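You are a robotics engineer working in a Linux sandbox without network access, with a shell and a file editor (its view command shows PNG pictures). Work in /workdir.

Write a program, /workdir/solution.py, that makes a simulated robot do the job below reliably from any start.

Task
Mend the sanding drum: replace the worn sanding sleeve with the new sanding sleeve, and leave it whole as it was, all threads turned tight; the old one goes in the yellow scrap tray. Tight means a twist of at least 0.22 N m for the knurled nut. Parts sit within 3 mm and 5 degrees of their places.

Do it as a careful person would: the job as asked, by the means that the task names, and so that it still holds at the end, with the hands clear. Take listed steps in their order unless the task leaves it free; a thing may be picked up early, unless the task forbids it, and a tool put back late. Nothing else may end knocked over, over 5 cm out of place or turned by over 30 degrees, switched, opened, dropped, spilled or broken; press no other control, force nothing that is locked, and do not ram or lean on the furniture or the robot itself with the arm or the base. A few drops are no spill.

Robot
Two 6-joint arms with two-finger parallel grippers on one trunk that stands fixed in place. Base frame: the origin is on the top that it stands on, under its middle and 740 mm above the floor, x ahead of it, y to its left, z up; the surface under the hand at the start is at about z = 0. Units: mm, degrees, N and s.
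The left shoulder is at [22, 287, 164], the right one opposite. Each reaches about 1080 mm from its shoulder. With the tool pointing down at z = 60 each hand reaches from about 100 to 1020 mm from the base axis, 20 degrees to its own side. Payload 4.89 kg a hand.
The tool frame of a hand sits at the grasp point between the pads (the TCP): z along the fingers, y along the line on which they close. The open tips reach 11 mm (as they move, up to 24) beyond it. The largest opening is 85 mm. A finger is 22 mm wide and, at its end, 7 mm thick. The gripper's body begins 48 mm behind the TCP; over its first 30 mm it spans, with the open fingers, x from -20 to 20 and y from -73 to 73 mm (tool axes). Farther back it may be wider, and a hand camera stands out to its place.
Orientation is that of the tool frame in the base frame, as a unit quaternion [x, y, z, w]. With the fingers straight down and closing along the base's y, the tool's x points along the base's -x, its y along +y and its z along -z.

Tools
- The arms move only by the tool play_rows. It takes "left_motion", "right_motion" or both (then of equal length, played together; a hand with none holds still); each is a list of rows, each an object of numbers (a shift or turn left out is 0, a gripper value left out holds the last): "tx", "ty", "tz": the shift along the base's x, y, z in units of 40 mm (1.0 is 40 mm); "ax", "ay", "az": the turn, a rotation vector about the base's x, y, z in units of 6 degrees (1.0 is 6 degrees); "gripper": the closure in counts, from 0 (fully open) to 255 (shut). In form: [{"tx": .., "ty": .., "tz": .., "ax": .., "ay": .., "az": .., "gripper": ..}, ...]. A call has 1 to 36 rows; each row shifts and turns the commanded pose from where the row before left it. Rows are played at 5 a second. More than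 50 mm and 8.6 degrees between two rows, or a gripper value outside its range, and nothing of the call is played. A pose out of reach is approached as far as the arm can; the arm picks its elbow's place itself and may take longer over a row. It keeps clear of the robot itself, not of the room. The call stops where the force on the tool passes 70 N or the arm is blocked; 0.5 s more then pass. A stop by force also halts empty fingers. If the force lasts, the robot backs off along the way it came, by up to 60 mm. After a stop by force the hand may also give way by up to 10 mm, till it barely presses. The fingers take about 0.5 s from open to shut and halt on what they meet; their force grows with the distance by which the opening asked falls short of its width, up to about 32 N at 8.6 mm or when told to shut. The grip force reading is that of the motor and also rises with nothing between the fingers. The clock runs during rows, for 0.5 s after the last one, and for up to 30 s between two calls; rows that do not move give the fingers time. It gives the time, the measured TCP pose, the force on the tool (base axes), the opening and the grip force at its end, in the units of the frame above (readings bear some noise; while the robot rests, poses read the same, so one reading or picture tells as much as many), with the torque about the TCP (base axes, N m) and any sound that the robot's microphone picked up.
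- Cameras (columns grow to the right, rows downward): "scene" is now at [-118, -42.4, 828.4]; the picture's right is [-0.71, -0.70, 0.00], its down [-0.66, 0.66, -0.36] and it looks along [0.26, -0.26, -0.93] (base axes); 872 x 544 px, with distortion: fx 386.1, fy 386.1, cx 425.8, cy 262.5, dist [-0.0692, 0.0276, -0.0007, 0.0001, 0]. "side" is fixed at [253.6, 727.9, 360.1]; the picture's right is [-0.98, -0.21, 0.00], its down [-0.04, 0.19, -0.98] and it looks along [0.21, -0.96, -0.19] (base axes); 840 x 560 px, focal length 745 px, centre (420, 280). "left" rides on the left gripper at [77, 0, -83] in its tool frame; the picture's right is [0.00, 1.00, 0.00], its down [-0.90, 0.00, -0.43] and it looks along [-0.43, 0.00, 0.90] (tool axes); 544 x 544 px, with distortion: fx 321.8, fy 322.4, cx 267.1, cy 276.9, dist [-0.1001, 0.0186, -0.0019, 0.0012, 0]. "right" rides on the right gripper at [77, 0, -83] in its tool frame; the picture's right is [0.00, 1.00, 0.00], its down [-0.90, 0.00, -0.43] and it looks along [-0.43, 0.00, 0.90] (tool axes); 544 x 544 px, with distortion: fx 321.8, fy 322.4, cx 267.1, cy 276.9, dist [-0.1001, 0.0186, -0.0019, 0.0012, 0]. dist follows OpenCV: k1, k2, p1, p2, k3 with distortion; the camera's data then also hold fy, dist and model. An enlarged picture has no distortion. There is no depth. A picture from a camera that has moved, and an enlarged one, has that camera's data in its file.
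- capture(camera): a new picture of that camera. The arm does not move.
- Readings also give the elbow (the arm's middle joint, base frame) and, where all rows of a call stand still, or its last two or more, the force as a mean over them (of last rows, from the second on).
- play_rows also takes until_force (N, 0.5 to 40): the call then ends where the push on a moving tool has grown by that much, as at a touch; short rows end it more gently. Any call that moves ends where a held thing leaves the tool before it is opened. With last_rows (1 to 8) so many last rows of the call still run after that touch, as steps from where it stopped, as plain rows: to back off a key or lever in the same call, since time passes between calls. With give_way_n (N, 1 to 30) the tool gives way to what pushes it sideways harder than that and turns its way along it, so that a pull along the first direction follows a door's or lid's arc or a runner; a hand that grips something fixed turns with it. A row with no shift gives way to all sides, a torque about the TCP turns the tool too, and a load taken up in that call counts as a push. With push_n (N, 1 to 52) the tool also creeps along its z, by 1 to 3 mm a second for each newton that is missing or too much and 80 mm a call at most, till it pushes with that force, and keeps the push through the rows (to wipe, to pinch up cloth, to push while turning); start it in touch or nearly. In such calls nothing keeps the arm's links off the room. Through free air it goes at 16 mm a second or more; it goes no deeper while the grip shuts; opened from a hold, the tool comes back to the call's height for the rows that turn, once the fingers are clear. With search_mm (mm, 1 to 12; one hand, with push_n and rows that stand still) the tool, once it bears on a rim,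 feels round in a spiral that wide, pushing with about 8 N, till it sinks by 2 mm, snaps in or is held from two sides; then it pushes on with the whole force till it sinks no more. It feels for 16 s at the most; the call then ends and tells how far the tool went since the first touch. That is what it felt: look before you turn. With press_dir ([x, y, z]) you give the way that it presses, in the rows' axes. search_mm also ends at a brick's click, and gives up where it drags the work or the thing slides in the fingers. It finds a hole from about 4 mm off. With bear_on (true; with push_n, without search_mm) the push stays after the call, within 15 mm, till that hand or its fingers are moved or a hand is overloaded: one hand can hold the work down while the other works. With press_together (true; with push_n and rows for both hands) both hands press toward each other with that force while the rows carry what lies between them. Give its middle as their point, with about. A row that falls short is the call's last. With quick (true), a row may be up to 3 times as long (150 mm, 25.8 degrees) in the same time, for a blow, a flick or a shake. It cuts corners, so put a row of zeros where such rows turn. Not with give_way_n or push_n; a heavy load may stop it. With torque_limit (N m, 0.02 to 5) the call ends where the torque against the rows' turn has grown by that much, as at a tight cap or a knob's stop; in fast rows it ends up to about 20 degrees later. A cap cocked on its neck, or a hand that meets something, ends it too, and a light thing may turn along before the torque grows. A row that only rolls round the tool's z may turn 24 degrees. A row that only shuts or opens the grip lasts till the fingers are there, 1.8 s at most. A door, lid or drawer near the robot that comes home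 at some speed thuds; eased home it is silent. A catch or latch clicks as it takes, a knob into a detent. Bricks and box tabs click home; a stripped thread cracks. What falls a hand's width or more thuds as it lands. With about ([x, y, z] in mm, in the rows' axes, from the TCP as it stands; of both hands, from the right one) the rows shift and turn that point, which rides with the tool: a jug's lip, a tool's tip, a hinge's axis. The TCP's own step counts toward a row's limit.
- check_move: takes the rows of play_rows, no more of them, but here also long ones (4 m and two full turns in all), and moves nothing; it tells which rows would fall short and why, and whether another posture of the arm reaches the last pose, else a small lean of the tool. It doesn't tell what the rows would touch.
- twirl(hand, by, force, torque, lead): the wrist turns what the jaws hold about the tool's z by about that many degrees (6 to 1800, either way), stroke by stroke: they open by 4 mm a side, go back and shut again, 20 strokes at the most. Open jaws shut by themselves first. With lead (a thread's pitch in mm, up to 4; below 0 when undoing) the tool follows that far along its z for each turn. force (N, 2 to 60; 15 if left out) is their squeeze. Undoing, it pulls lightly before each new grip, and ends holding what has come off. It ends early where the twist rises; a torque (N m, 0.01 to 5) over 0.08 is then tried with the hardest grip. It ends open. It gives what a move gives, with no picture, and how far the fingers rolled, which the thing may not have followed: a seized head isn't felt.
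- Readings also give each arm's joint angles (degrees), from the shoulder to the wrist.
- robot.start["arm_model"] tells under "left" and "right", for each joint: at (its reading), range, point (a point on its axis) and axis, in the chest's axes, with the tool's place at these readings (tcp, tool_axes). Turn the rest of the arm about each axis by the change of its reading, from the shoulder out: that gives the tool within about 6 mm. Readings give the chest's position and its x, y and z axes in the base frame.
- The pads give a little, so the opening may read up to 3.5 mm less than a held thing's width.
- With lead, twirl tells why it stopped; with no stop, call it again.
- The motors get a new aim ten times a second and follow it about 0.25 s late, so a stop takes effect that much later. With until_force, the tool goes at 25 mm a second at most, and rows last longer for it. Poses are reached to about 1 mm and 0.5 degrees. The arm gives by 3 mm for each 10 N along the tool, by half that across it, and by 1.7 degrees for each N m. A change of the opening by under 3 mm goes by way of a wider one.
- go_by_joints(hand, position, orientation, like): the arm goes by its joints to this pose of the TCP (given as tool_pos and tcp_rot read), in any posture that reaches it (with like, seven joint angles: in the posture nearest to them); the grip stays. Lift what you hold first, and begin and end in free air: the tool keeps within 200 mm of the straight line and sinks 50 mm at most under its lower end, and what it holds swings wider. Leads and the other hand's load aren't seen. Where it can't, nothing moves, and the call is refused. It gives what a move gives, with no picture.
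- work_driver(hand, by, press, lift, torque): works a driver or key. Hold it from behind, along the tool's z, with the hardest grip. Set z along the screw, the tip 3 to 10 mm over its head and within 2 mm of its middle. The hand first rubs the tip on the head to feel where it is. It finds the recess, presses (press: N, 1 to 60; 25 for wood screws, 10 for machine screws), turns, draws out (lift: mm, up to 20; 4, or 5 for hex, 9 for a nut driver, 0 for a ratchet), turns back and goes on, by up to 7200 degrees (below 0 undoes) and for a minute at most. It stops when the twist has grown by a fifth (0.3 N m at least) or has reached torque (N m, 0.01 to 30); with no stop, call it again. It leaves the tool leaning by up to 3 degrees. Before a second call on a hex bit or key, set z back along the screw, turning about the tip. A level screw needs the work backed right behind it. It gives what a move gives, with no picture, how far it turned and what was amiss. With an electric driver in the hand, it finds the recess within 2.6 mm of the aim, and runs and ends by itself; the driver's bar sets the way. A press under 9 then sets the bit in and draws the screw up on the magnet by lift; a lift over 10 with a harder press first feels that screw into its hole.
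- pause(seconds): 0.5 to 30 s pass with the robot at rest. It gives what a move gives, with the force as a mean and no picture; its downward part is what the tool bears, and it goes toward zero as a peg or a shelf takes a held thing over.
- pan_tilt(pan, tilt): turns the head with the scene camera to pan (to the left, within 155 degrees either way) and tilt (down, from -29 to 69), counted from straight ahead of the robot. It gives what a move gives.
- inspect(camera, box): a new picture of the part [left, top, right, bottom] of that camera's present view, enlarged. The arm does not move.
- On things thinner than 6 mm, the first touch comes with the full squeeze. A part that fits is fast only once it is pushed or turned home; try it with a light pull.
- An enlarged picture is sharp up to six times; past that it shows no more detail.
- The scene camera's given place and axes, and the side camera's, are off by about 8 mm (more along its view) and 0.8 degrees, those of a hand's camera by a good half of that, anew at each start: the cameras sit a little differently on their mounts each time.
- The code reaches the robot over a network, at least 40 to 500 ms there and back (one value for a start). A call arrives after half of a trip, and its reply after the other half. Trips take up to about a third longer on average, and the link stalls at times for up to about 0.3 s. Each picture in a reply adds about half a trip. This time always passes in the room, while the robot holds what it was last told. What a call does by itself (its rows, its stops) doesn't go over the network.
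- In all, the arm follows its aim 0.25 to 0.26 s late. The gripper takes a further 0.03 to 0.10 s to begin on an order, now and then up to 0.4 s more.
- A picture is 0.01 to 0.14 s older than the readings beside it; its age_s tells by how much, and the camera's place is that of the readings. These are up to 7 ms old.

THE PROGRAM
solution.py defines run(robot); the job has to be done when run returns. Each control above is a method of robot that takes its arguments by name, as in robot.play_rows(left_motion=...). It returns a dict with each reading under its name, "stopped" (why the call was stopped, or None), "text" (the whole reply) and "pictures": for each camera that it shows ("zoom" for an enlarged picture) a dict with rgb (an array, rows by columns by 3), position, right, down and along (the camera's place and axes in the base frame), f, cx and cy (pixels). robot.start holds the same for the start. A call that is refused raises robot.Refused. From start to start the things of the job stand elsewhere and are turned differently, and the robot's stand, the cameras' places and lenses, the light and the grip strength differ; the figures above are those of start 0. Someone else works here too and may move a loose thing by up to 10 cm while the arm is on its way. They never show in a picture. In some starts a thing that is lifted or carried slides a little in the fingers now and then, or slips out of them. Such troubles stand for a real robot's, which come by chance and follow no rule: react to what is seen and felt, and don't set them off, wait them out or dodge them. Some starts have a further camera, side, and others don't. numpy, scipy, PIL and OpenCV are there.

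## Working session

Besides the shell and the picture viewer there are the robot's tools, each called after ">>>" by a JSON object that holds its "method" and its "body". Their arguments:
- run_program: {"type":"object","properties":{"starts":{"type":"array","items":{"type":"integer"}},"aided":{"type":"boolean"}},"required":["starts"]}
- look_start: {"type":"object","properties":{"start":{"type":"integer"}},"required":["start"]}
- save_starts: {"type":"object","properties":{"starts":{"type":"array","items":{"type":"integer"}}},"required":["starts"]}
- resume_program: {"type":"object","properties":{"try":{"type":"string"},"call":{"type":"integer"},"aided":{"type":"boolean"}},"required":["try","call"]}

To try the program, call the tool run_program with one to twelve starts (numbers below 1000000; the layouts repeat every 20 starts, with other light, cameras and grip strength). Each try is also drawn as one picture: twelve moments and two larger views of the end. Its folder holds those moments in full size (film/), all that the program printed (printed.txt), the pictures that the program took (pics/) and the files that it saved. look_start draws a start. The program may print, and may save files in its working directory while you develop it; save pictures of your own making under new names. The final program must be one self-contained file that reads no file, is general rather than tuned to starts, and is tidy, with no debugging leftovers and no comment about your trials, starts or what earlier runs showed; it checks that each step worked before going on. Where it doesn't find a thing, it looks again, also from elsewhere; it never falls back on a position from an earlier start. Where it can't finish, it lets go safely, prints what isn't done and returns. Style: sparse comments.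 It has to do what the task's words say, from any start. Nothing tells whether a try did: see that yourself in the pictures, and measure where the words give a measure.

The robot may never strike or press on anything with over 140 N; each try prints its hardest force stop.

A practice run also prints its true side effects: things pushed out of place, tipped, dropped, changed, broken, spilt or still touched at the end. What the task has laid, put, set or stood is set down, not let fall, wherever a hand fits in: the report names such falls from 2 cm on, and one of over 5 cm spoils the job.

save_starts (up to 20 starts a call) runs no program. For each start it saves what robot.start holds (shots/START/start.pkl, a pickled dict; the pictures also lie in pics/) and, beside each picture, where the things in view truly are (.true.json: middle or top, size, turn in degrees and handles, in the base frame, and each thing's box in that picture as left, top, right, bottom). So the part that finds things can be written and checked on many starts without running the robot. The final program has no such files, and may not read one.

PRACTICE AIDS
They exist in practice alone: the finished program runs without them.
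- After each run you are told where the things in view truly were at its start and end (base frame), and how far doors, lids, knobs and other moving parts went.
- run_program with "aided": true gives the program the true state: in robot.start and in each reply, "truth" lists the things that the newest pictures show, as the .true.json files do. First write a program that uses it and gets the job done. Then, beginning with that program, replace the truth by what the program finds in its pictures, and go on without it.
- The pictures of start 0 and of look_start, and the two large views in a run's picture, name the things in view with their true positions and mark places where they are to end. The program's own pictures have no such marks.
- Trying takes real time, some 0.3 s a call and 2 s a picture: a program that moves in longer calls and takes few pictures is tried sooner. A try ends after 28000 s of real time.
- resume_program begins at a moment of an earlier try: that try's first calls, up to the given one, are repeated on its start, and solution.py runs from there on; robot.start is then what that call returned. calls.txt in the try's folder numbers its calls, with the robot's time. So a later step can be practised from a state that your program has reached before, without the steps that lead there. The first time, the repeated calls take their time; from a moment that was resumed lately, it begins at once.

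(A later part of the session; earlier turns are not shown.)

View /workdir/v/a.png

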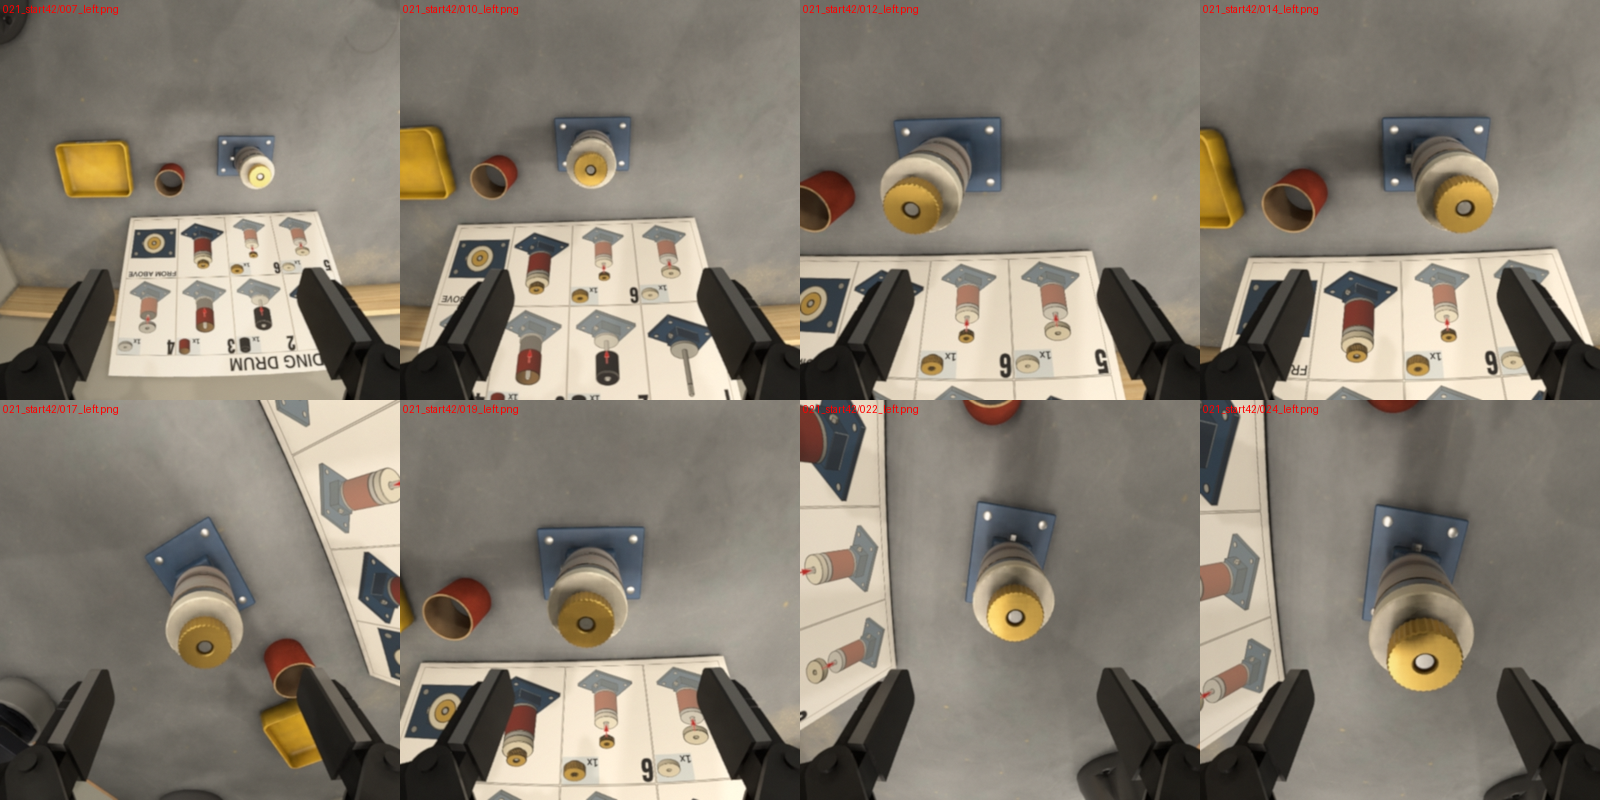

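```bash
cd /workdir && wc -l src/*.py && cat src/head.py src/vis.py
```

```text
   82 src/dev.py
  117 src/hand.py
   42 src/head.py
  428 src/job.py
  124 src/scene.py
  113 src/vis.py
  906 total
"""Replace the worn sleeve of the sanding drum, with the left hand and its camera."""
from collections import namedtuple

import cv2
import numpy as np
from scipy.optimize import least_squares
from scipy.spatial.transform import Rotation as Rot

DOWN = Rot.from_quat([0, 1, 0, 0])

# seat: height of the underside on the drum; hold: height of the TCP over the underside;
# rings: round edges seen from above, as (radius, depth below the top, weight)
Part = namedtuple("Part", "name radius height seat hold rings")
SLEEVE_RINGS = ((26.9, 0, 1.0), (25.0, 0, 1.0))
NUT = Part("knurled nut", 17.0, 18.0, 113.0, 27.0, ((16.7, 0, 1.0), (5.5, 0, 0.7)))
DISC = Part("guide disc", 27.0, 12.0, 101.0, 22.5, ((26.55, 0, 1.0), (5.1, 0, 0.4)))
PLATE = Part("pressure plate", 26.5, 9.0, 92.0, 21.8, ((26.0, 0, 1.0), (5.0, 0, 0.4)))
WORN = Part("worn sleeve", 27.5, 49.0, 42.0, 48.0, SLEEVE_RINGS)
NEW = Part("new sleeve", 27.5, 49.0, 42.0, 48.0, SLEEVE_RINGS)
SLEEVES = (WORN, NEW)

STACK_RINGS = NUT.rings + ((26.55, 18, 1.0),)
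STACK_TOP = NUT.seat + NUT.height
SPINDLE_TOP = 129.0
THREAD_START = 122.0
RUBBER_TOP = 92.0
TRAY_FLOOR = 4.0
LEAFLET_LEAN = np.radians(22)

PITCH = 1.5
STROKE = 330.0
TIGHT = 0.4
SLEEVE_SQUEEZE = 9.0
HOVER = 60.0
CLEAR = 172.0
LEAST_SCORE = 0.25
LEFT_BASE, RIGHT_BASE = (60, 420), (60, -420)
LOOKOUTS = ((310, -60, 400), (330, 130, 400), (310, -220, 380), (420, 0, 420), (220, -30, 400))


class Trouble(Exception):
    """A step did not work."""
class View:
    """One picture, with the camera's mounting error taken out."""

    def __init__(self, pic, mount=np.zeros(6)):
        self.pic = pic
        self.rgb = np.ascontiguousarray(pic["rgb"], np.float32)
        axes = np.array([pic["right"], pic["down"], pic["along"]], float).T
        self.origin = np.array(pic["position"], float) + axes @ mount[:3]
        self.axes = axes @ Rot.from_rotvec(np.radians(mount[3:])).as_matrix()
        self.focal = np.array([pic["f"], pic.get("fy", pic["f"])], float)
        self.middle = np.array([pic["cx"], pic["cy"]], float)
        self.dist = np.array(pic.get("dist", np.zeros(5)), float)

    def project(self, points):
        c = (np.asarray(points, float) - self.origin) @ self.axes
        depth = np.maximum(c[..., 2], 1e-3)
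        x, y = c[..., 0] / depth, c[..., 1] / depth
        r2 = np.minimum(x * x + y * y, 2.0)
        k1, k2, p1, p2, k3 = self.dist
        gain = 1 + r2 * (k1 + r2 * (k2 + r2 * k3))
        u = x * gain + 2 * p1 * x * y + p2 * (r2 + 2 * x * x)
        v = y * gain + 2 * p2 * x * y + p1 * (r2 + 2 * y * y)
        return np.stack([u, v], -1) * self.focal + self.middle

    def on_plane(self, pixels, z):
        """Where the rays through these pixels meet the level plane z."""
        k = np.array([[self.focal[0], 0, self.middle[0]], [0, self.focal[1], self.middle[1]], [0, 0, 1]])
        flat = cv2.undistortPoints(np.asarray(pixels, float).reshape(-1, 1, 2), k, self.dist)[:, 0]
        rays = np.c_[flat, np.ones(len(flat))] @ self.axes.T
        return self.origin[:2] + rays[:, :2] * ((z - self.origin[2]) / rays[:, 2:])

    def sample(self, points):
        uv = self.project(points).astype(np.float32)
        uv = np.clip(uv, -10, 10000).reshape((-1, 1, 2) if uv.ndim == 2 else uv.shape)
        height, width = self.rgb.shape[:2]
        seen = (uv[..., 0] > 1) & (uv[..., 0] < width - 2) & (uv[..., 1] > 1) & (uv[..., 1] < height - 2)
        colour = cv2.remap(self.rgb, uv, None, cv2.INTER_LINEAR, borderMode=cv2.BORDER_REPLICATE)
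        return colour.reshape(*points.shape[:-1], 3), seen.reshape(points.shape[:-1])

    def pixel_size(self, point):
        return float((np.asarray(point) - self.origin) @ self.axes[:, 2] / self.focal[0])


def level_grid(centre, z, half, step):
    ticks = np.arange(-int(half / step), int(half / step) + 1) * step
    x, y = np.meshgrid(centre[0] + ticks, centre[1] + ticks, indexing="ij")
    return np.stack([x, y, np.full_like(x, z)], -1)


def circle(centre, z, radius, count=72):
    a = np.linspace(0, 2 * np.pi, count, endpoint=False)
    return np.c_[centre[0] + radius * np.cos(a), centre[1] + radius * np.sin(a), np.full(count, z)]


def ring_scores(view, rings, z, centre, reach, step):
    """For each place near the centre: how well edges there follow the rings (radius, depth below z, weight)."""
    total = 0
    for radius, depth, weight in rings:
        margin = int(radius / step) + 4
        grid = level_grid(centre, z - depth, (int(reach / step) + margin + 0.5) * step, step)
        colour, seen = view.sample(grid)
        colour = cv2.GaussianBlur(np.log(colour + 25), (0, 0), 0.9)
        gx = cv2.Sobel(colour, cv2.CV_32F, 0, 1, scale=1 / 8)
        gy = cv2.Sobel(colour, cv2.CV_32F, 1, 0, scale=1 / 8)
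        power = (gx * gx + gy * gy).mean(2)
        damp = seen / (power + 0.012 ** 2) * np.sqrt(power / (cv2.dilate(power, np.ones((5, 5))) + 1e-9))
        x, y = np.mgrid[-margin:margin + 1, -margin:margin + 1]
        band = np.exp(-0.5 * ((np.hypot(x, y) - radius / step) / 0.7) ** 2)
        angle = 2 * np.arctan2(y, x)
        score = cv2.filter2D((gx * gx - gy * gy).mean(2) * damp, -1, band * np.cos(angle) / band.sum())
        score += cv2.filter2D(2 * (gx * gy).mean(2) * damp, -1, band * np.sin(angle) / band.sum())
        total = total + weight * score[margin:-margin, margin:-margin]
    return total / sum(ring[2] for ring in rings), grid[margin:-margin, margin:-margin, :2]


def ring_peaks(view, rings, z, centre, reach, step=None, count=1):
    step = step or max(view.pixel_size([*centre, z]), 0.25, reach / 200)
    score, grid = ring_scores(view, rings, z, centre, reach, step)
    peaks = np.argwhere((score == cv2.dilate(score, np.ones((9, 9))))[1:-1, 1:-1]) + 1
    found = []
    for i, j in sorted(peaks, key=lambda p: -score[p[0], p[1]])[:count]:
        lines = (score[i - 1:i + 2, j], score[i, j - 1:j + 2])
        shift = [0.5 * (c - a) / max(2 * b - a - c, 1e-9) for a, b, c in lines]
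        found.append((grid[i, j] + step * np.array(shift), float(score[i, j])))
    return found


def ring_height(view, rings, xy, heights):
    """The height at which the rings fit best at this place, and their score there."""
    scores = [ring_scores(view, rings, z, xy, 0.9, 0.4)[0].max() for z in heights]
    return float(heights[np.argmax(scores)]), float(max(scores))


def fit_mount(views, axis):
    """The camera's mounting error and the spindle's place that make all views of the drum agree."""
    mount, level = np.zeros(6), STACK_TOP - 6
    for reach in (14, 3, 3):
        marks = []
        for pic in (view.pic for view in views):
            view = View(pic, mount)
            marks += [(pic, view.project([*xy, level])) for xy, score in ring_peaks(view, STACK_RINGS, STACK_TOP, axis, reach)]
            note("cal", reach, ring_peaks(view, STACK_RINGS, STACK_TOP, axis, reach))  # dev

        def misses(x):
            off = [View(pic, x[:6]).on_plane(pixel, level)[0] - x[6:] for pic, pixel in marks]
            return np.r_[np.ravel(off) / 0.15, x[:3] / 3, x[3:6] / 0.4]

        fit = least_squares(misses, np.r_[mount, axis])
        mount, axis = fit.x[:6], fit.x[6:]
    note("mount", mount, "axis", axis, "misses", fit.fun[:-6] * 0.15)  # dev
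    if len(marks) < len(views) - 1 or np.median(np.abs(fit.fun[:-6])) > 3:
        raise Trouble("the views of the drum do not agree")
    return mount, axis
```

```bash
cd /workdir && cat src/scene.py src/hand.py
```

```text
def hue_sat_val(colour, grey):
    """Colours judged against the grey of the bench, whose value becomes 1."""
    scaled = (np.asarray(colour, np.float32) / grey).astype(np.float32)
    hsv = cv2.cvtColor(scaled.reshape(-1, 1, 3), cv2.COLOR_RGB2HSV).reshape(scaled.shape)
    return hsv[..., 0], hsv[..., 1], hsv[..., 2]


def blobs(view, mask, z):
    """Outlines of the mask's patches on the level z, the largest first."""
    mask = cv2.morphologyEx(mask.astype(np.uint8), cv2.MORPH_OPEN, np.ones((3, 3)))
    found = []
    for contour in cv2.findContours(mask, cv2.RETR_EXTERNAL, cv2.CHAIN_APPROX_NONE)[0]:
        if len(contour) > 20:
            pixels = contour[:, 0]
            outline = view.on_plane(pixels, z).astype(np.float32)
            whole = pixels.min() > 1 and (pixels.max(0) < np.array(mask.shape[::-1]) - 2).all()
            if np.abs(outline).max() < 900:
                found.append((cv2.contourArea(outline), outline, whole))
    return sorted(found, key=lambda blob: -blob[0])


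def box_of(outline):
    """Middle, half sides (the longer first) and the direction of the longer one."""
    centre, sides, angle = cv2.minAreaRect(outline)
    if sides[0] < sides[1]:
        sides, angle = sides[::-1], angle + 90
    return np.array(centre), np.array(sides) / 2, (angle + 90) % 180 - 90


def find_tray(view, grey):
    hue, sat, val = hue_sat_val(view.rgb, grey)
    for area, outline, whole in blobs(view, (hue > 36) & (hue < 62) & (sat > 0.55) & (val > 0.3), 22):
        centre, half, angle = box_of(outline)
        if whole and area > 6000 and 55 < half[0] < 90 and 42 < half[1] < 72:
            return Block(centre, half, angle, 0, 30)
    return None


def find_leaflet(view):
    """The foot of the leaflet is a long straight step from the bench up to white."""
    step, best = 3.0, (0, None)
    grid = level_grid((0, 0), 0, 480, step)
    for angle in np.arange(-24, 24.1, 1.5):
        points = Rot.from_euler("z", angle, degrees=True).apply(grid[80:-80].reshape(-1, 3)) + [480, 0, 0]
        points = points.reshape(-1, grid.shape[1], 3)
        colour, seen = view.sample(points)
        white = np.log(np.maximum(colour.min(2), 0.6 * np.median(view.rgb)))
        rise = np.clip(white[2:] - white[:-2], 0, 0.4) * (seen[2:] & seen[:-2])
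        score = cv2.blur(rise, (int(400 / step), 1), borderType=cv2.BORDER_CONSTANT)
        i, j = np.unravel_index(score.argmax(), score.shape)
        if score[i, j] > best[0]:
            j = int(np.flatnonzero(score[i] > 0.95 * score[i, j]).mean())
            best = (score[i].max(), Leaflet(points[i + 1, j, :2], angle))
    return best[1] if best[0] > 0.16 else None


def find_drum(view, grey, leaflet):
    """The nut and the disc are rings at known heights, over a blue base."""
    for xy, score in ring_peaks(view, STACK_RINGS, STACK_TOP, view.origin[:2] + [90, 0], 260, count=5):
        hue, sat, _ = hue_sat_val(view.sample(circle(xy, 8, 36))[0], grey)
        blue = np.mean((hue > 190) & (hue < 245) & (sat > 0.15))
        note("drum?", xy, score, blue)  # dev
        if score > LEAST_SCORE and blue > 0.2 and leaflet.gap(np.r_[xy, 0]) > 20:
            return xy
    return None


def looks_like(view, grey, part, xy, top):
    """Whether the colours of a round thing suit the part."""
    if part in SLEEVES:
        hue, sat, _ = hue_sat_val(view.sample(circle(xy, top, 26.5))[0], grey)
        rim = np.mean(((hue < 50) | (hue > 345)) & (sat > 0.12))
        wall = np.vstack([circle(xy, top - depth, 27.5) for depth in (12, 25, 38)])
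        facing = wall[((view.origin - wall)[:, :2] * (wall[:, :2] - xy)).sum(1) > 27.5 * 35]
        if len(facing) < 24:
            note("   rim", rim)  # dev
            return rim > 0.5
        hue, sat, _ = hue_sat_val(view.sample(facing)[0], grey)
        red = np.mean(((hue < 20) | (hue > 340)) & (sat > 0.45))
        note("   rim", rim, "red", red)  # dev
        return rim > 0.5 and (red > 0.3) == (part is NEW)
    face = np.vstack([circle(xy, top, part.radius * share) for share in (0.55, 0.8)])
    hue, sat, val = (np.median(c) for c in hue_sat_val(view.sample(face)[0], grey))
    note("   hsv", hue, sat, val)  # dev
    brass = 25 < hue < 75 and sat > 0.3
    return (brass or val > 1.3) if part is NUT else (not brass and val > 0.35)


def hand_points(width):
    """The undersides of fingers, knuckles, body and camera, from the TCP, for the hand at no yaw."""
    slabs = ((-11, 11, width / 2 + 8, -20), (-14, 14, width / 2 + 22, 12), (-20, 20, 73, 38),
             (-42, 42, 45, 60), (-112, 70, 28, 66))
    return np.array([(x, y, z) for back, front, side, z in slabs
                     for x in np.linspace(back, front, int((front - back) / 9) + 2)
                     for y in np.linspace(-side, side, int(side / 4.5) + 2)])


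class Block(namedtuple("Block", "centre half angle rounding top")):
    """An upright box or cylinder on the bench."""

    def gap(self, points):
        turn = Rot.from_euler("z", self.angle, degrees=True).as_matrix()[:2, :2]
        q = np.abs((points[..., :2] - self.centre) @ turn) - self.half
        side = np.linalg.norm(np.maximum(q, 0), axis=-1) + np.minimum(q.max(-1), 0) - self.rounding
        over = points[..., 2] - self.top
        return np.hypot(np.maximum(side, 0), np.maximum(over, 0)) + np.minimum(np.maximum(side, over), 0)


class Leaflet(namedtuple("Leaflet", "foot angle")):
    """A board that leans away from the robot."""

    def local(self, points):
        return (points[..., :2] - self.foot) @ about_z(self.angle).as_matrix()[:2, :2]

    def ahead(self, points):
        return points[..., 2] * np.sin(LEAFLET_LEAN) - self.local(points)[..., 0] * np.cos(LEAFLET_LEAN)

    def gap(self, points):
        beside = np.abs(self.local(points)[..., 1]) - 235
        return np.maximum(np.maximum(self.ahead(points), beside), points[..., 2] - 275)


def post(xy, radius, top):
    return Block(np.array(xy, float), np.zeros(2), 0, radius, top)
def row(shift=(0, 0, 0), turn=(0, 0, 0), width=None):
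    values = dict(zip(("tx", "ty", "tz", "ax", "ay", "az"), np.r_[np.divide(shift, 40), np.divide(turn, 6)].tolist()))
    if width is not None:
        values["gripper"] = int(np.clip(round((85 - width) * 3), 0, 255))
    return values


def about_z(degrees):
    return Rot.from_euler("z", degrees, degrees=True)


def attitude(yaw, tilt):
    return Rot.from_euler("yz", [tilt, yaw], degrees=True)


def distance(a, b):
    """How far apart two places are, seen from above."""
    return float(np.hypot(a[0] - b[0], a[1] - b[1]))


class Hand:
    """One arm and the pose that it was last told: aim, yaw (not wrapped) and lean from straight down.

    tilt is the lean that is wanted, about the line on which the fingers close; above 0 it lifts the camera.
    """

    def __init__(self, robot, side):
        self.robot, self.side, self.reply = robot, side, robot.start
        self.sense, self.tilt = 1 if side == "right" else -1, 0
        self.sync()

    def reading(self, name):
        return np.array(self.reply[f"{self.side}_{name}"], float)

    @property
    def pos(self):
        return self.reading("tool_pos")

    @property
    def rot(self):
        return Rot.from_quat(self.reading("tcp_rot"))

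    @property
    def width(self):
        return float(self.reading("grip_width"))

    @property
    def squeeze(self):
        return float(self.reading("finger_force"))

    def sync(self):
        joints, turn = self.reading("joint angles"), self.rot * DOWN.inv()
        rough = self.sense * (joints[0] - joints[-1])
        self.aim = self.pos
        self.yaw = rough + (turn.as_euler("xyz", degrees=True)[2] - rough + 180) % 360 - 180
        self.lean = (about_z(-self.yaw) * turn).as_rotvec(degrees=True)

    def roll_range(self):
        middle = self.sense * self.reading("joint angles")[0]
        return middle - STROKE / 2, middle + STROKE / 2

    def rows_to(self, goal, step=40.0, width=None, swing=0.0):
        """Rows along a straight line, which also bring the tool to its tilt."""
        shift = np.asarray(goal, float) - self.aim
        before = about_z(self.yaw) * Rot.from_rotvec(self.lean, degrees=True)
        turn = (attitude(self.yaw + swing, self.tilt) * before.inv()).as_rotvec(degrees=True)
        count = int(max(np.linalg.norm(shift) / step, np.linalg.norm(turn) / 6)) + 1
        self.aim, self.yaw, self.lean = np.array(goal, float), self.yaw + swing, np.array([0.0, self.tilt, 0.0])
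        return [row(shift / count, turn / count, width)] * count

    def rows_rolling(self, yaw, rise=0.0):
        count = int(np.ceil(abs(yaw - self.yaw) / 23.9))
        rows = [row((0, 0, rise / count), (0, 0, (yaw - self.yaw) / count)) for _ in range(count)]
        self.aim, self.yaw = self.aim + [0, 0, rise if count else 0], yaw
        return rows

    def play(self, rows, **options):
        """Returns why the rows were stopped, or None."""
        for first in range(0, len(rows), 36):
            self.reply = self.robot.play_rows(**{self.side + "_motion": rows[first:first + 36]}, **options)
            stopped = self.reply["stopped"]
            if stopped or "push_n" in options:
                self.sync()
            if stopped and "left the tool" in stopped:
                raise Trouble("the part slipped out of the fingers")
            if stopped:
                return stopped
        return None

    def play_free(self, rows):
        """Rows through free air, which end at rest."""
        stopped = self.play(rows + [row(), row()])
        if stopped or np.linalg.norm(self.pos - self.aim) > 8:
            self.sync()
            raise Trouble(f"the arm did not get there ({stopped or 'it fell short'})")

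    def go(self, goal, width=None):
        self.play_free(self.rows_to(goal, width=width))

    def settle(self, goal):
        for _ in range(3):
            miss = np.asarray(goal) - self.pos
            if np.abs(miss).max() < 0.55:
                return
            self.play(self.rows_to(self.aim + np.clip(0.8 * miss, -4, 4)) + [row()])

    def feel(self, z, force):
        """Go straight up or down to this height; True if something was met on the way."""
        return bool(self.play(self.rows_to([*self.aim[:2], z], step=4.0) + [row()], until_force=force))

    def grip(self, width):
        self.play([row(width=width)])

    def twirl(self, **options):
        self.reply = self.robot.twirl(hand=self.side, **options)
        self.sync()
        return self.reply["stopped"] or ""
```

```bash
cd /workdir && cat src/job.py
```

```text
class Job:
    def __init__(self, robot):
        self.robot = robot
        self.hand = Hand(robot, "left")
        self.lens, self.mount, self.grey = None, np.zeros(6), None
        self.axis = self.tray = self.leaflet = None
        self.places = {}  # the middle of each part's underside
        self.taken = []  # spots that looked free and were not
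        self.held, self.held_at = None, None  # the part in the fingers, and its underside from the TCP
        self.sleeve_squeeze = SLEEVE_SQUEEZE

    # Seeing

    def look(self):
        pic = dict(self.robot.capture(camera="left")["pictures"]["left"])
        if self.lens is None:
            self.lens = self.hand.rot.inv().apply(pic["position"] - self.hand.pos)
        # The tool's own reading gives the camera's place in the frame that the arm moves in.
        pic["position"] = self.hand.pos + self.hand.rot.apply(self.lens)
        keep(self, pic)  # dev
        return View(pic, self.mount)

    def lookouts(self, near=None):
        """Wide views of the bench, the first one from over the given place."""
        poses = LOOKOUTS if near is None else ((np.clip(near[0], 230, 420), np.clip(near[1], -260, 200), 330),) + LOOKOUTS
        for pose in poses:
            self.travel(pose, 0)
            yield self.look()

    def on_drum(self, place):
        return place[2] > 30

    def floor_at(self, xy):
        return TRAY_FLOOR if self.tray.gap(np.r_[xy[:2], -50]) < 0 else 0.0

    def spot_on_bench(self, view, part, near, reach, unless=()):
        others = [p for other, p in self.places.items() if other is not part and not self.on_drum(p)]
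        top = self.floor_at(near) + part.height
        for xy, score in ring_peaks(view, part.rings, top, near[:2], reach, count=6):
            free = all(distance(xy, p) > 20 for p in [self.axis, *others, *unless]) and self.leaflet.gap(np.r_[xy, 0]) > 10
            if score > LEAST_SCORE:  # dev
                note("bench?", part.name, xy, score, free)  # dev
            if score > LEAST_SCORE and free and looks_like(view, self.grey, part, xy, top):
                return np.r_[xy, self.floor_at(xy)]
        return None

    def spot_on_drum(self, view, part):
        tops = part.height + np.arange(part.seat - 5, SPINDLE_TOP + 3, 0.75)
        top, score = ring_height(view, part.rings, self.axis, tops)
        note("drum?", part.name, "over seat", top - part.height - part.seat, score)  # dev
        if score > LEAST_SCORE and looks_like(view, self.grey, part, self.axis, top):
            under = top - part.height
            return np.r_[self.axis, part.seat if under < part.seat + 4.6 else under]
        return None

    def search(self, part, last, unless):
        for view in self.lookouts(last):
            place = self.spot_on_bench(view, part, view.origin + [80, 0, 0], 250, unless)
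            if place is not None:
                return place
        raise Trouble(f"the {part.name} is nowhere to be seen")

    def locate(self, part):
        """Bring the open hand over the part, wherever it is now."""
        place, misses = self.places[part], []
        for _ in range(8):
            self.travel(place + [0, 0, part.height + HOVER], self.best_yaw(part, place), 85)
            view = self.look()
            seen = self.spot_on_drum(view, part) if self.on_drum(place) else self.spot_on_bench(view, part, place, 25)
            if seen is None:
                misses.append(place)
                place = self.search(part, place, misses)
                continue
            self.places[part] = seen
            if np.linalg.norm(seen - place) < 8:
                return seen
            place = seen
        raise Trouble(f"the {part.name} was not found")

    def locate_tray(self):
        for view in self.lookouts(self.tray.centre):
            tray = find_tray(view, self.grey)
            note("tray", tray)  # dev
            if tray:
                self.tray = tray
                return
        raise Trouble("the scrap tray is nowhere to be seen")

    def check_hold(self):
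        """See that the part still sits in the fingers as it was gripped."""
        part = self.held
        under = self.hand.pos + self.held_at
        found = ring_peaks(self.look(), part.rings, under[2] + part.height, under[:2], 8)
        note("hold", part.name, [(xy - under[:2], score) for xy, score in found])  # dev
        if not self.holding(part):
            raise Trouble(f"the {part.name} is not in the fingers")
        if not found or found[0][1] < LEAST_SCORE or distance(found[0][0], under) > 3:
            raise Trouble(f"the {part.name} has slid in the fingers")

    # Finding room

    def obstacles(self, without):
        things = [post((0, 0), 75, 900), post(RIGHT_BASE, 100, 900), post((-28, -314), 90, 900), post(LEFT_BASE, 200, 900),
                  self.leaflet, self.tray, post(self.axis, 68, 10), post(self.axis, 28, RUBBER_TOP), post(self.axis, 6, SPINDLE_TOP)]
        return things + [post(p[:2], part.radius, p[2] + part.height) for part, p in self.places.items() if part is not without]

    def room(self, part, place, yaw):
        points = about_z(yaw).apply(hand_points(2 * part.radius + 18)) + place + [0, 0, part.hold]
        things = [thing for thing in self.obstacles(part) if thing is not self.tray or place[2] == 0]
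        return min(thing.gap(points).min() for thing in things)

    def best_yaw(self, part, place):
        if self.on_drum(place):
            return 0
        return max(range(-165, 91, 15), key=lambda yaw: min(self.room(part, place, yaw), 22) - abs(yaw) / 60)

    def free_spot(self, part):
        """A place on the bench near the hand, well apart from everything else."""
        spots = level_grid((300, 0), 0, 300, 10).reshape(-1, 3)
        reach = np.linalg.norm(spots[:, :2] - LEFT_BASE, axis=1)
        spots = spots[(spots[:, 0] > 130) & (self.leaflet.ahead(spots) > 0) & (reach > 280) & (reach < 760)]
        gaps = np.min([thing.gap(spots) for thing in self.obstacles(part) + self.taken], 0) - part.radius
        costs = np.linalg.norm(spots[:, :2] - self.hand.pos[:2], axis=1) + 4 * np.maximum(50 - gaps, 0)
        for spot in spots[gaps > 12][np.argsort(costs[gaps > 12])]:
            yaw = self.best_yaw(part, spot)
            if self.room(part, spot, yaw) > 15:
                return spot, yaw
        raise Trouble(f"there is no room for the {part.name}")

    # Handling

    def travel(self, goal, yaw, width=None):
        """Go over everything on the bench, and roll where the camera is farther from the mast."""
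        hand, rows = self.hand, []
        if distance(hand.aim, goal) > 12 or abs(yaw - hand.yaw) > 5:
            level = max(CLEAR, SPINDLE_TOP + 14 - self.held_at[2] if self.held else 0, min(hand.aim[2], goal[2]))
            while self.leaflet and self.leaflet.gap(np.linspace([*hand.aim[:2], level - 48], [*goal[:2], level - 48])).min() < 70:
                level += 20
            roll_first = np.hypot(*hand.aim[:2]) > np.hypot(*goal[:2])
            if hand.aim[2] < level - 2:
                rows += hand.rows_to([*hand.aim[:2], level]) + [row()]
            if roll_first:
                rows += hand.rows_rolling(yaw)
            rows += hand.rows_to([*goal[:2], max(level, goal[2])], width=width) + hand.rows_rolling(yaw) + [row()]
        hand.play_free(rows + hand.rows_to(goal, width=width))

    def holding(self, part):
        return abs(self.hand.width - 2 * part.radius + 1) < 3.5 and self.hand.squeeze > 2

    def pinch(self, part, force):
        """Shut the fingers on the part with about this force."""
        hand, width = self.hand, 2 * part.radius - 1.3 - force / 3.7
        for _ in range(6):
            hand.play([row(width=width), row()])
            if 0.75 * force < hand.squeeze < 1.4 * force or abs(hand.width - width) < 0.3:
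                return
            width -= np.clip((force - hand.squeeze) / 6, -1, 1)

    def grasp(self, part):
        hand = self.hand
        place = self.places[part]
        grasp = place + [0, 0, part.hold]
        hand.go([*grasp[:2], hand.aim[2]], width=2 * part.radius + 18)
        if hand.feel(grasp[2] + 1, 6):
            raise Trouble(f"the fingers met something beside the {part.name}")
        hand.settle(grasp)
        found = ring_peaks(self.look(), part.rings, place[2] + part.height, grasp[:2], 8)
        note("between", part.name, [(xy - grasp[:2], score) for xy, score in found])  # dev
        if not found or found[0][1] < LEAST_SCORE or distance(found[0][0], grasp) > 4:
            raise Trouble(f"the {part.name} is not between the fingers")
        if part in SLEEVES:
            # A harder grip would clamp the sleeve to the rubber drum.
            self.pinch(part, self.sleeve_squeeze)
        else:
            hand.grip(0)
        if not self.holding(part):
            raise Trouble(f"the fingers missed the {part.name}")
        self.held, self.held_at = part, np.array([0, 0, place[2] - hand.pos[2]])

    def release(self):
        hand, part = self.hand, self.held
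        under = hand.pos + self.held_at
        on_axis = distance(under, self.axis) < 8 and self.on_drum(under)
        self.places[part] = np.r_[self.axis, under[2]] if on_axis else np.r_[under[:2], self.floor_at(under)]
        self.held = None
        hand.grip(2 * part.radius + 16)
        hand.go([*hand.aim[:2], under[2] + part.height + HOVER])

    def lift_off_drum(self):
        for force in (8, 12, 16):
            if not self.hand.feel(SPINDLE_TOP + 15 - self.held_at[2], force):
                return
        raise Trouble(f"the {self.held.name} does not come off")

    def set_down(self, spot, yaw):
        hand, part = self.hand, self.held
        rest = spot[2] - self.held_at[2]
        self.travel([*spot[:2], rest + 60], yaw)
        for _ in range(3):
            if not hand.feel(rest - 6, 3) or hand.pos[2] < rest + 3:
                break
        self.look()  # dev
        if hand.pos[2] > rest + 15:
            self.taken.append(post(spot[:2], 40, 50))
            raise Trouble(f"something is in the way of the {part.name}")
        if not self.holding(part):
            raise Trouble(f"the {part.name} is not in the fingers")
        self.release()

    def let_go(self):
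        """After trouble: put down what is still held, and rise."""
        hand, part = self.hand, self.held
        hand.play([row(), row()])
        if part and self.holding(part):
            under = hand.pos + self.held_at
            if distance(under, self.axis) < 8 and self.on_drum(under) and under[2] < SPINDLE_TOP - 4:
                hand.feel(part.seat - self.held_at[2], 5)
                self.release()
            else:
                self.set_down(*self.free_spot(part))
        self.held = None
        hand.grip(min(hand.width + 16, 85) if hand.squeeze > 2 else hand.width)
        hand.go([*hand.aim[:2], max(hand.aim[2], CLEAR)])

    # The nut

    def unscrew(self):
        """Turn the gripped nut stroke by stroke until it lifts."""
        hand = self.hand
        low, high = hand.roll_range()
        for _ in range(10):
            hand.play([row(width=46)] + hand.rows_rolling(low) + [row(), row(width=0)])
            if not self.holding(NUT):
                raise Trouble("the fingers missed the nut")
            turned = hand.aim + [0, 0, PITCH * STROKE / 360]
            if hand.play(hand.rows_rolling(high, turned[2] - hand.aim[2]) + hand.rows_to(turned + [0, 0, 3.5]) + [row()]):
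                raise Trouble("the nut is stuck")
            note("lag", hand.aim[2] - hand.pos[2])  # dev
            if hand.aim[2] - hand.pos[2] < 1.5 and not hand.feel(turned[2] + 12, 8):
                return
            hand.play(hand.rows_to(turned))
        raise Trouble("the nut does not come loose")

    def start_thread(self):
        hand = self.hand
        for _ in range(3):
            low, high = hand.roll_range()
            if hand.yaw < high - 20:
                hand.play([row(width=46)] + hand.rows_rolling(high) + [row(), row(width=0)])
            hand.play(hand.rows_rolling(low, -PITCH * STROKE / 360), push_n=5)
            level = hand.pos[2]
            hand.play(hand.rows_to([*self.axis, level + 3]) + [row()])
            caught = hand.pos[2] < level + 1.5
            hand.play(hand.rows_to([*self.axis, level]))
            note("caught", caught, level)  # dev
            if caught:
                return
        raise Trouble("the nut's thread does not catch")

    def run_down(self):
        """Light strokes that end short of the seat, or where the nut begins to bear."""
        hand = self.hand
        low, high = hand.roll_range()
        lowest = NUT.seat + NUT.hold
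        for _ in range(int((hand.pos[2] + self.held_at[2] - NUT.seat) / (PITCH * STROKE / 360))):
            hand.play([row(width=44)] + hand.rows_rolling(high) + [row(), row(width=29.7), row()])
            if hand.play(hand.rows_rolling(low, -min(PITCH * STROKE / 360, hand.aim[2] - lowest)), torque_limit=0.15):
                break

    # The steps

    def park_right_arm(self):
        """A wall on the right leaves that arm's elbow too little room, so it waits overhead."""
        right, left = Hand(self.robot, "right"), self.hand
        left.play_free(left.rows_to([*left.aim[:2], 400]) + left.rows_to([400, 160, 400]))
        right.go([430, -287, 520])
        right.tilt = -75
        right.play_free(right.rows_to([490, -287, 920]) + right.rows_to([380, 20, 930], swing=40 - right.yaw))

    def survey(self):
        for view in self.lookouts():
            self.grey = np.median(view.rgb[:300].reshape(-1, 3), 0)
            self.tray = self.tray or find_tray(view, self.grey)
            self.leaflet = self.leaflet or find_leaflet(view)
            if self.leaflet and self.axis is None:
                self.axis = find_drum(view, self.grey, self.leaflet)
            if self.tray and self.axis is not None:
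                break
        else:
            raise Trouble("the drum, the tray or the leaflet is not to be seen")
        sleeve = self.spot_on_bench(view, NEW, view.origin + [80, 0, 0], 280)
        self.places[NEW] = self.search(NEW, None, ()) if sleeve is None else sleeve
        note("survey", self.tray, self.leaflet, self.axis, self.places[NEW])  # dev

    def measure_drum(self):
        views = []
        for offset, yaw in (((0, 0, 160), 0), ((10, 45, 54), 0), ((10, -45, 54), 0), ((0, 0, 54), -120),
                            ((0, 0, 54), 0), ((0, 0, 54), 100), ((0, 0, 15), 100)):
            self.travel(np.r_[self.axis, STACK_TOP] + offset, yaw, 85)
            views.append(self.look())
        self.mount, self.axis = fit_mount(views, self.axis)
        for part in (WORN, PLATE, DISC, NUT):
            self.places[part] = np.r_[self.axis, part.seat]

    def take_off(self, part):
        if self.on_drum(self.locate(part)):
            self.grasp(part)
            if part is NUT:
                self.unscrew()
            self.lift_off_drum()
            self.look()  # dev
            self.set_down(*self.free_spot(part))
        self.locate(part)

    def scrap(self):
        self.locate(WORN)
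        self.grasp(WORN)
        if self.on_drum(self.places[WORN]):
            self.hand.feel(WORN.seat + 58 - self.held_at[2], 12)
            if not self.rubber_stayed():
                self.sleeve_squeeze *= 0.75
                raise Trouble("the rubber drum comes along with the sleeve")
            self.lift_off_drum()
        self.locate_tray()
        spot = np.r_[self.tray.centre, TRAY_FLOOR]
        self.set_down(spot, self.best_yaw(WORN, spot))
        self.locate(WORN)
        self.locate_tray()
        if self.tray.gap(self.places[WORN] - [0, 0, 50]) > -WORN.radius + 6:
            raise Trouble("the worn sleeve is not in the tray")

    def rubber_stayed(self):
        view = self.look()
        wall = np.vstack([circle(self.axis, z, 25) for z in (50, 58, 66)])
        toward = (view.origin[:2] - self.axis) / distance(view.origin, self.axis)
        _, sat, val = hue_sat_val(view.sample(wall[(wall[:, :2] - self.axis) @ toward > 21])[0], self.grey)
        note("rubber", np.percentile(val, [10, 50, 90]), np.percentile(sat, [10, 50, 90]))  # dev
        return np.mean(val < 0.6) > 0.7

    def slide_on(self):
        """Lower the held part over the spindle, feeling for the hole where it bears on a rim."""
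        hand, part = self.hand, self.held
        mouth = RUBBER_TOP if part in SLEEVES else SPINDLE_TOP
        rest = (THREAD_START if part is NUT else part.seat) - self.held_at[2]
        above = np.r_[self.axis, mouth + 4] - self.held_at
        hand.go(above)
        hand.settle(above)
        for _ in range(3):
            hand.feel(rest - 4, 4)
            note("slide", part.name, hand.pos - [*self.axis, rest])  # dev
            if hand.pos[2] > rest + 2:
                hand.play([row(), row()], push_n=7, search_mm=4)
                note("searched", part.name, hand.pos - [*self.axis, rest], hand.lean)  # dev
            if hand.pos[2] < rest + (2 if part is NUT else 4):
                return
        raise Trouble(f"the {part.name} does not go on")

    def seated(self, part):
        place = self.locate(part)
        return self.on_drum(place) and place[2] < (THREAD_START + 4 if part is NUT else part.seat + 1)

    def put_on(self, part):
        if not self.seated(part):
            self.grasp(part)
            self.travel(np.r_[self.axis, SPINDLE_TOP + 15] - self.held_at, 0)
            self.check_hold()
            if part is NUT:
                self.travel(self.hand.aim, self.hand.roll_range()[1])
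            self.slide_on()
            if part is NUT:
                self.start_thread()
                self.run_down()
            self.release()
        if not self.seated(part):
            raise Trouble(f"the {part.name} is not on its seat")

    def tighten(self):
        hand = self.hand
        grasp = self.locate(NUT) + [0, 0, NUT.hold]
        hand.grip(48)
        hand.feel(grasp[2] + 1, 6)
        hand.settle(grasp)
        for _ in range(4):
            if "rose to the torque" in hand.twirl(by=720, force=15, torque=TIGHT, lead=PITCH):
                break
        else:
            raise Trouble("the nut does not get tight")
        hand.go([*self.axis, STACK_TOP + HOVER])
        if self.locate(NUT)[2] != NUT.seat:
            raise Trouble("the nut binds above its seat")

    def stand_clear(self):
        self.hand.go([*self.hand.aim[:2], 330])

    def persist(self, step, *args):
        for tries_left in reversed(range(5)):
            try:
                return step(*args)
            except Trouble as trouble:
                note("TROUBLE", step.__name__, trouble)  # dev
                if not tries_left:
                    raise
                self.let_go()


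def run(robot):
    job = Job(robot)
    steps = [("move the right arm aside", job.park_right_arm),
             ("find the parts", job.survey),
             ("measure the drum", job.measure_drum),
             *((f"take off the {part.name}", job.take_off, part) for part in (NUT, DISC, PLATE)),
             ("put the worn sleeve in the tray", job.scrap),
             *((f"put on the {part.name}", job.put_on, part) for part in (NEW, PLATE, DISC, NUT)),
             ("tighten the nut", job.tighten),
             ("take the hand away", job.stand_clear)]
    for done, (_, step, *args) in enumerate(steps):
        note("STEP", _)  # dev
        try:
            job.persist(step, *args)
        except (Trouble, robot.Refused) as trouble:
            try:
                job.let_go()
                job.stand_clear()
            except (Trouble, robot.Refused) as further:
                print(f"The hand could not be taken away: {further}.")
            print(f"Stopped: {trouble}. Not done: {', '.join(name for name, *_ in steps[done:])}.")
            return
    print("The new sleeve is on the drum, the nut is tight and the worn sleeve is in the tray.")
```

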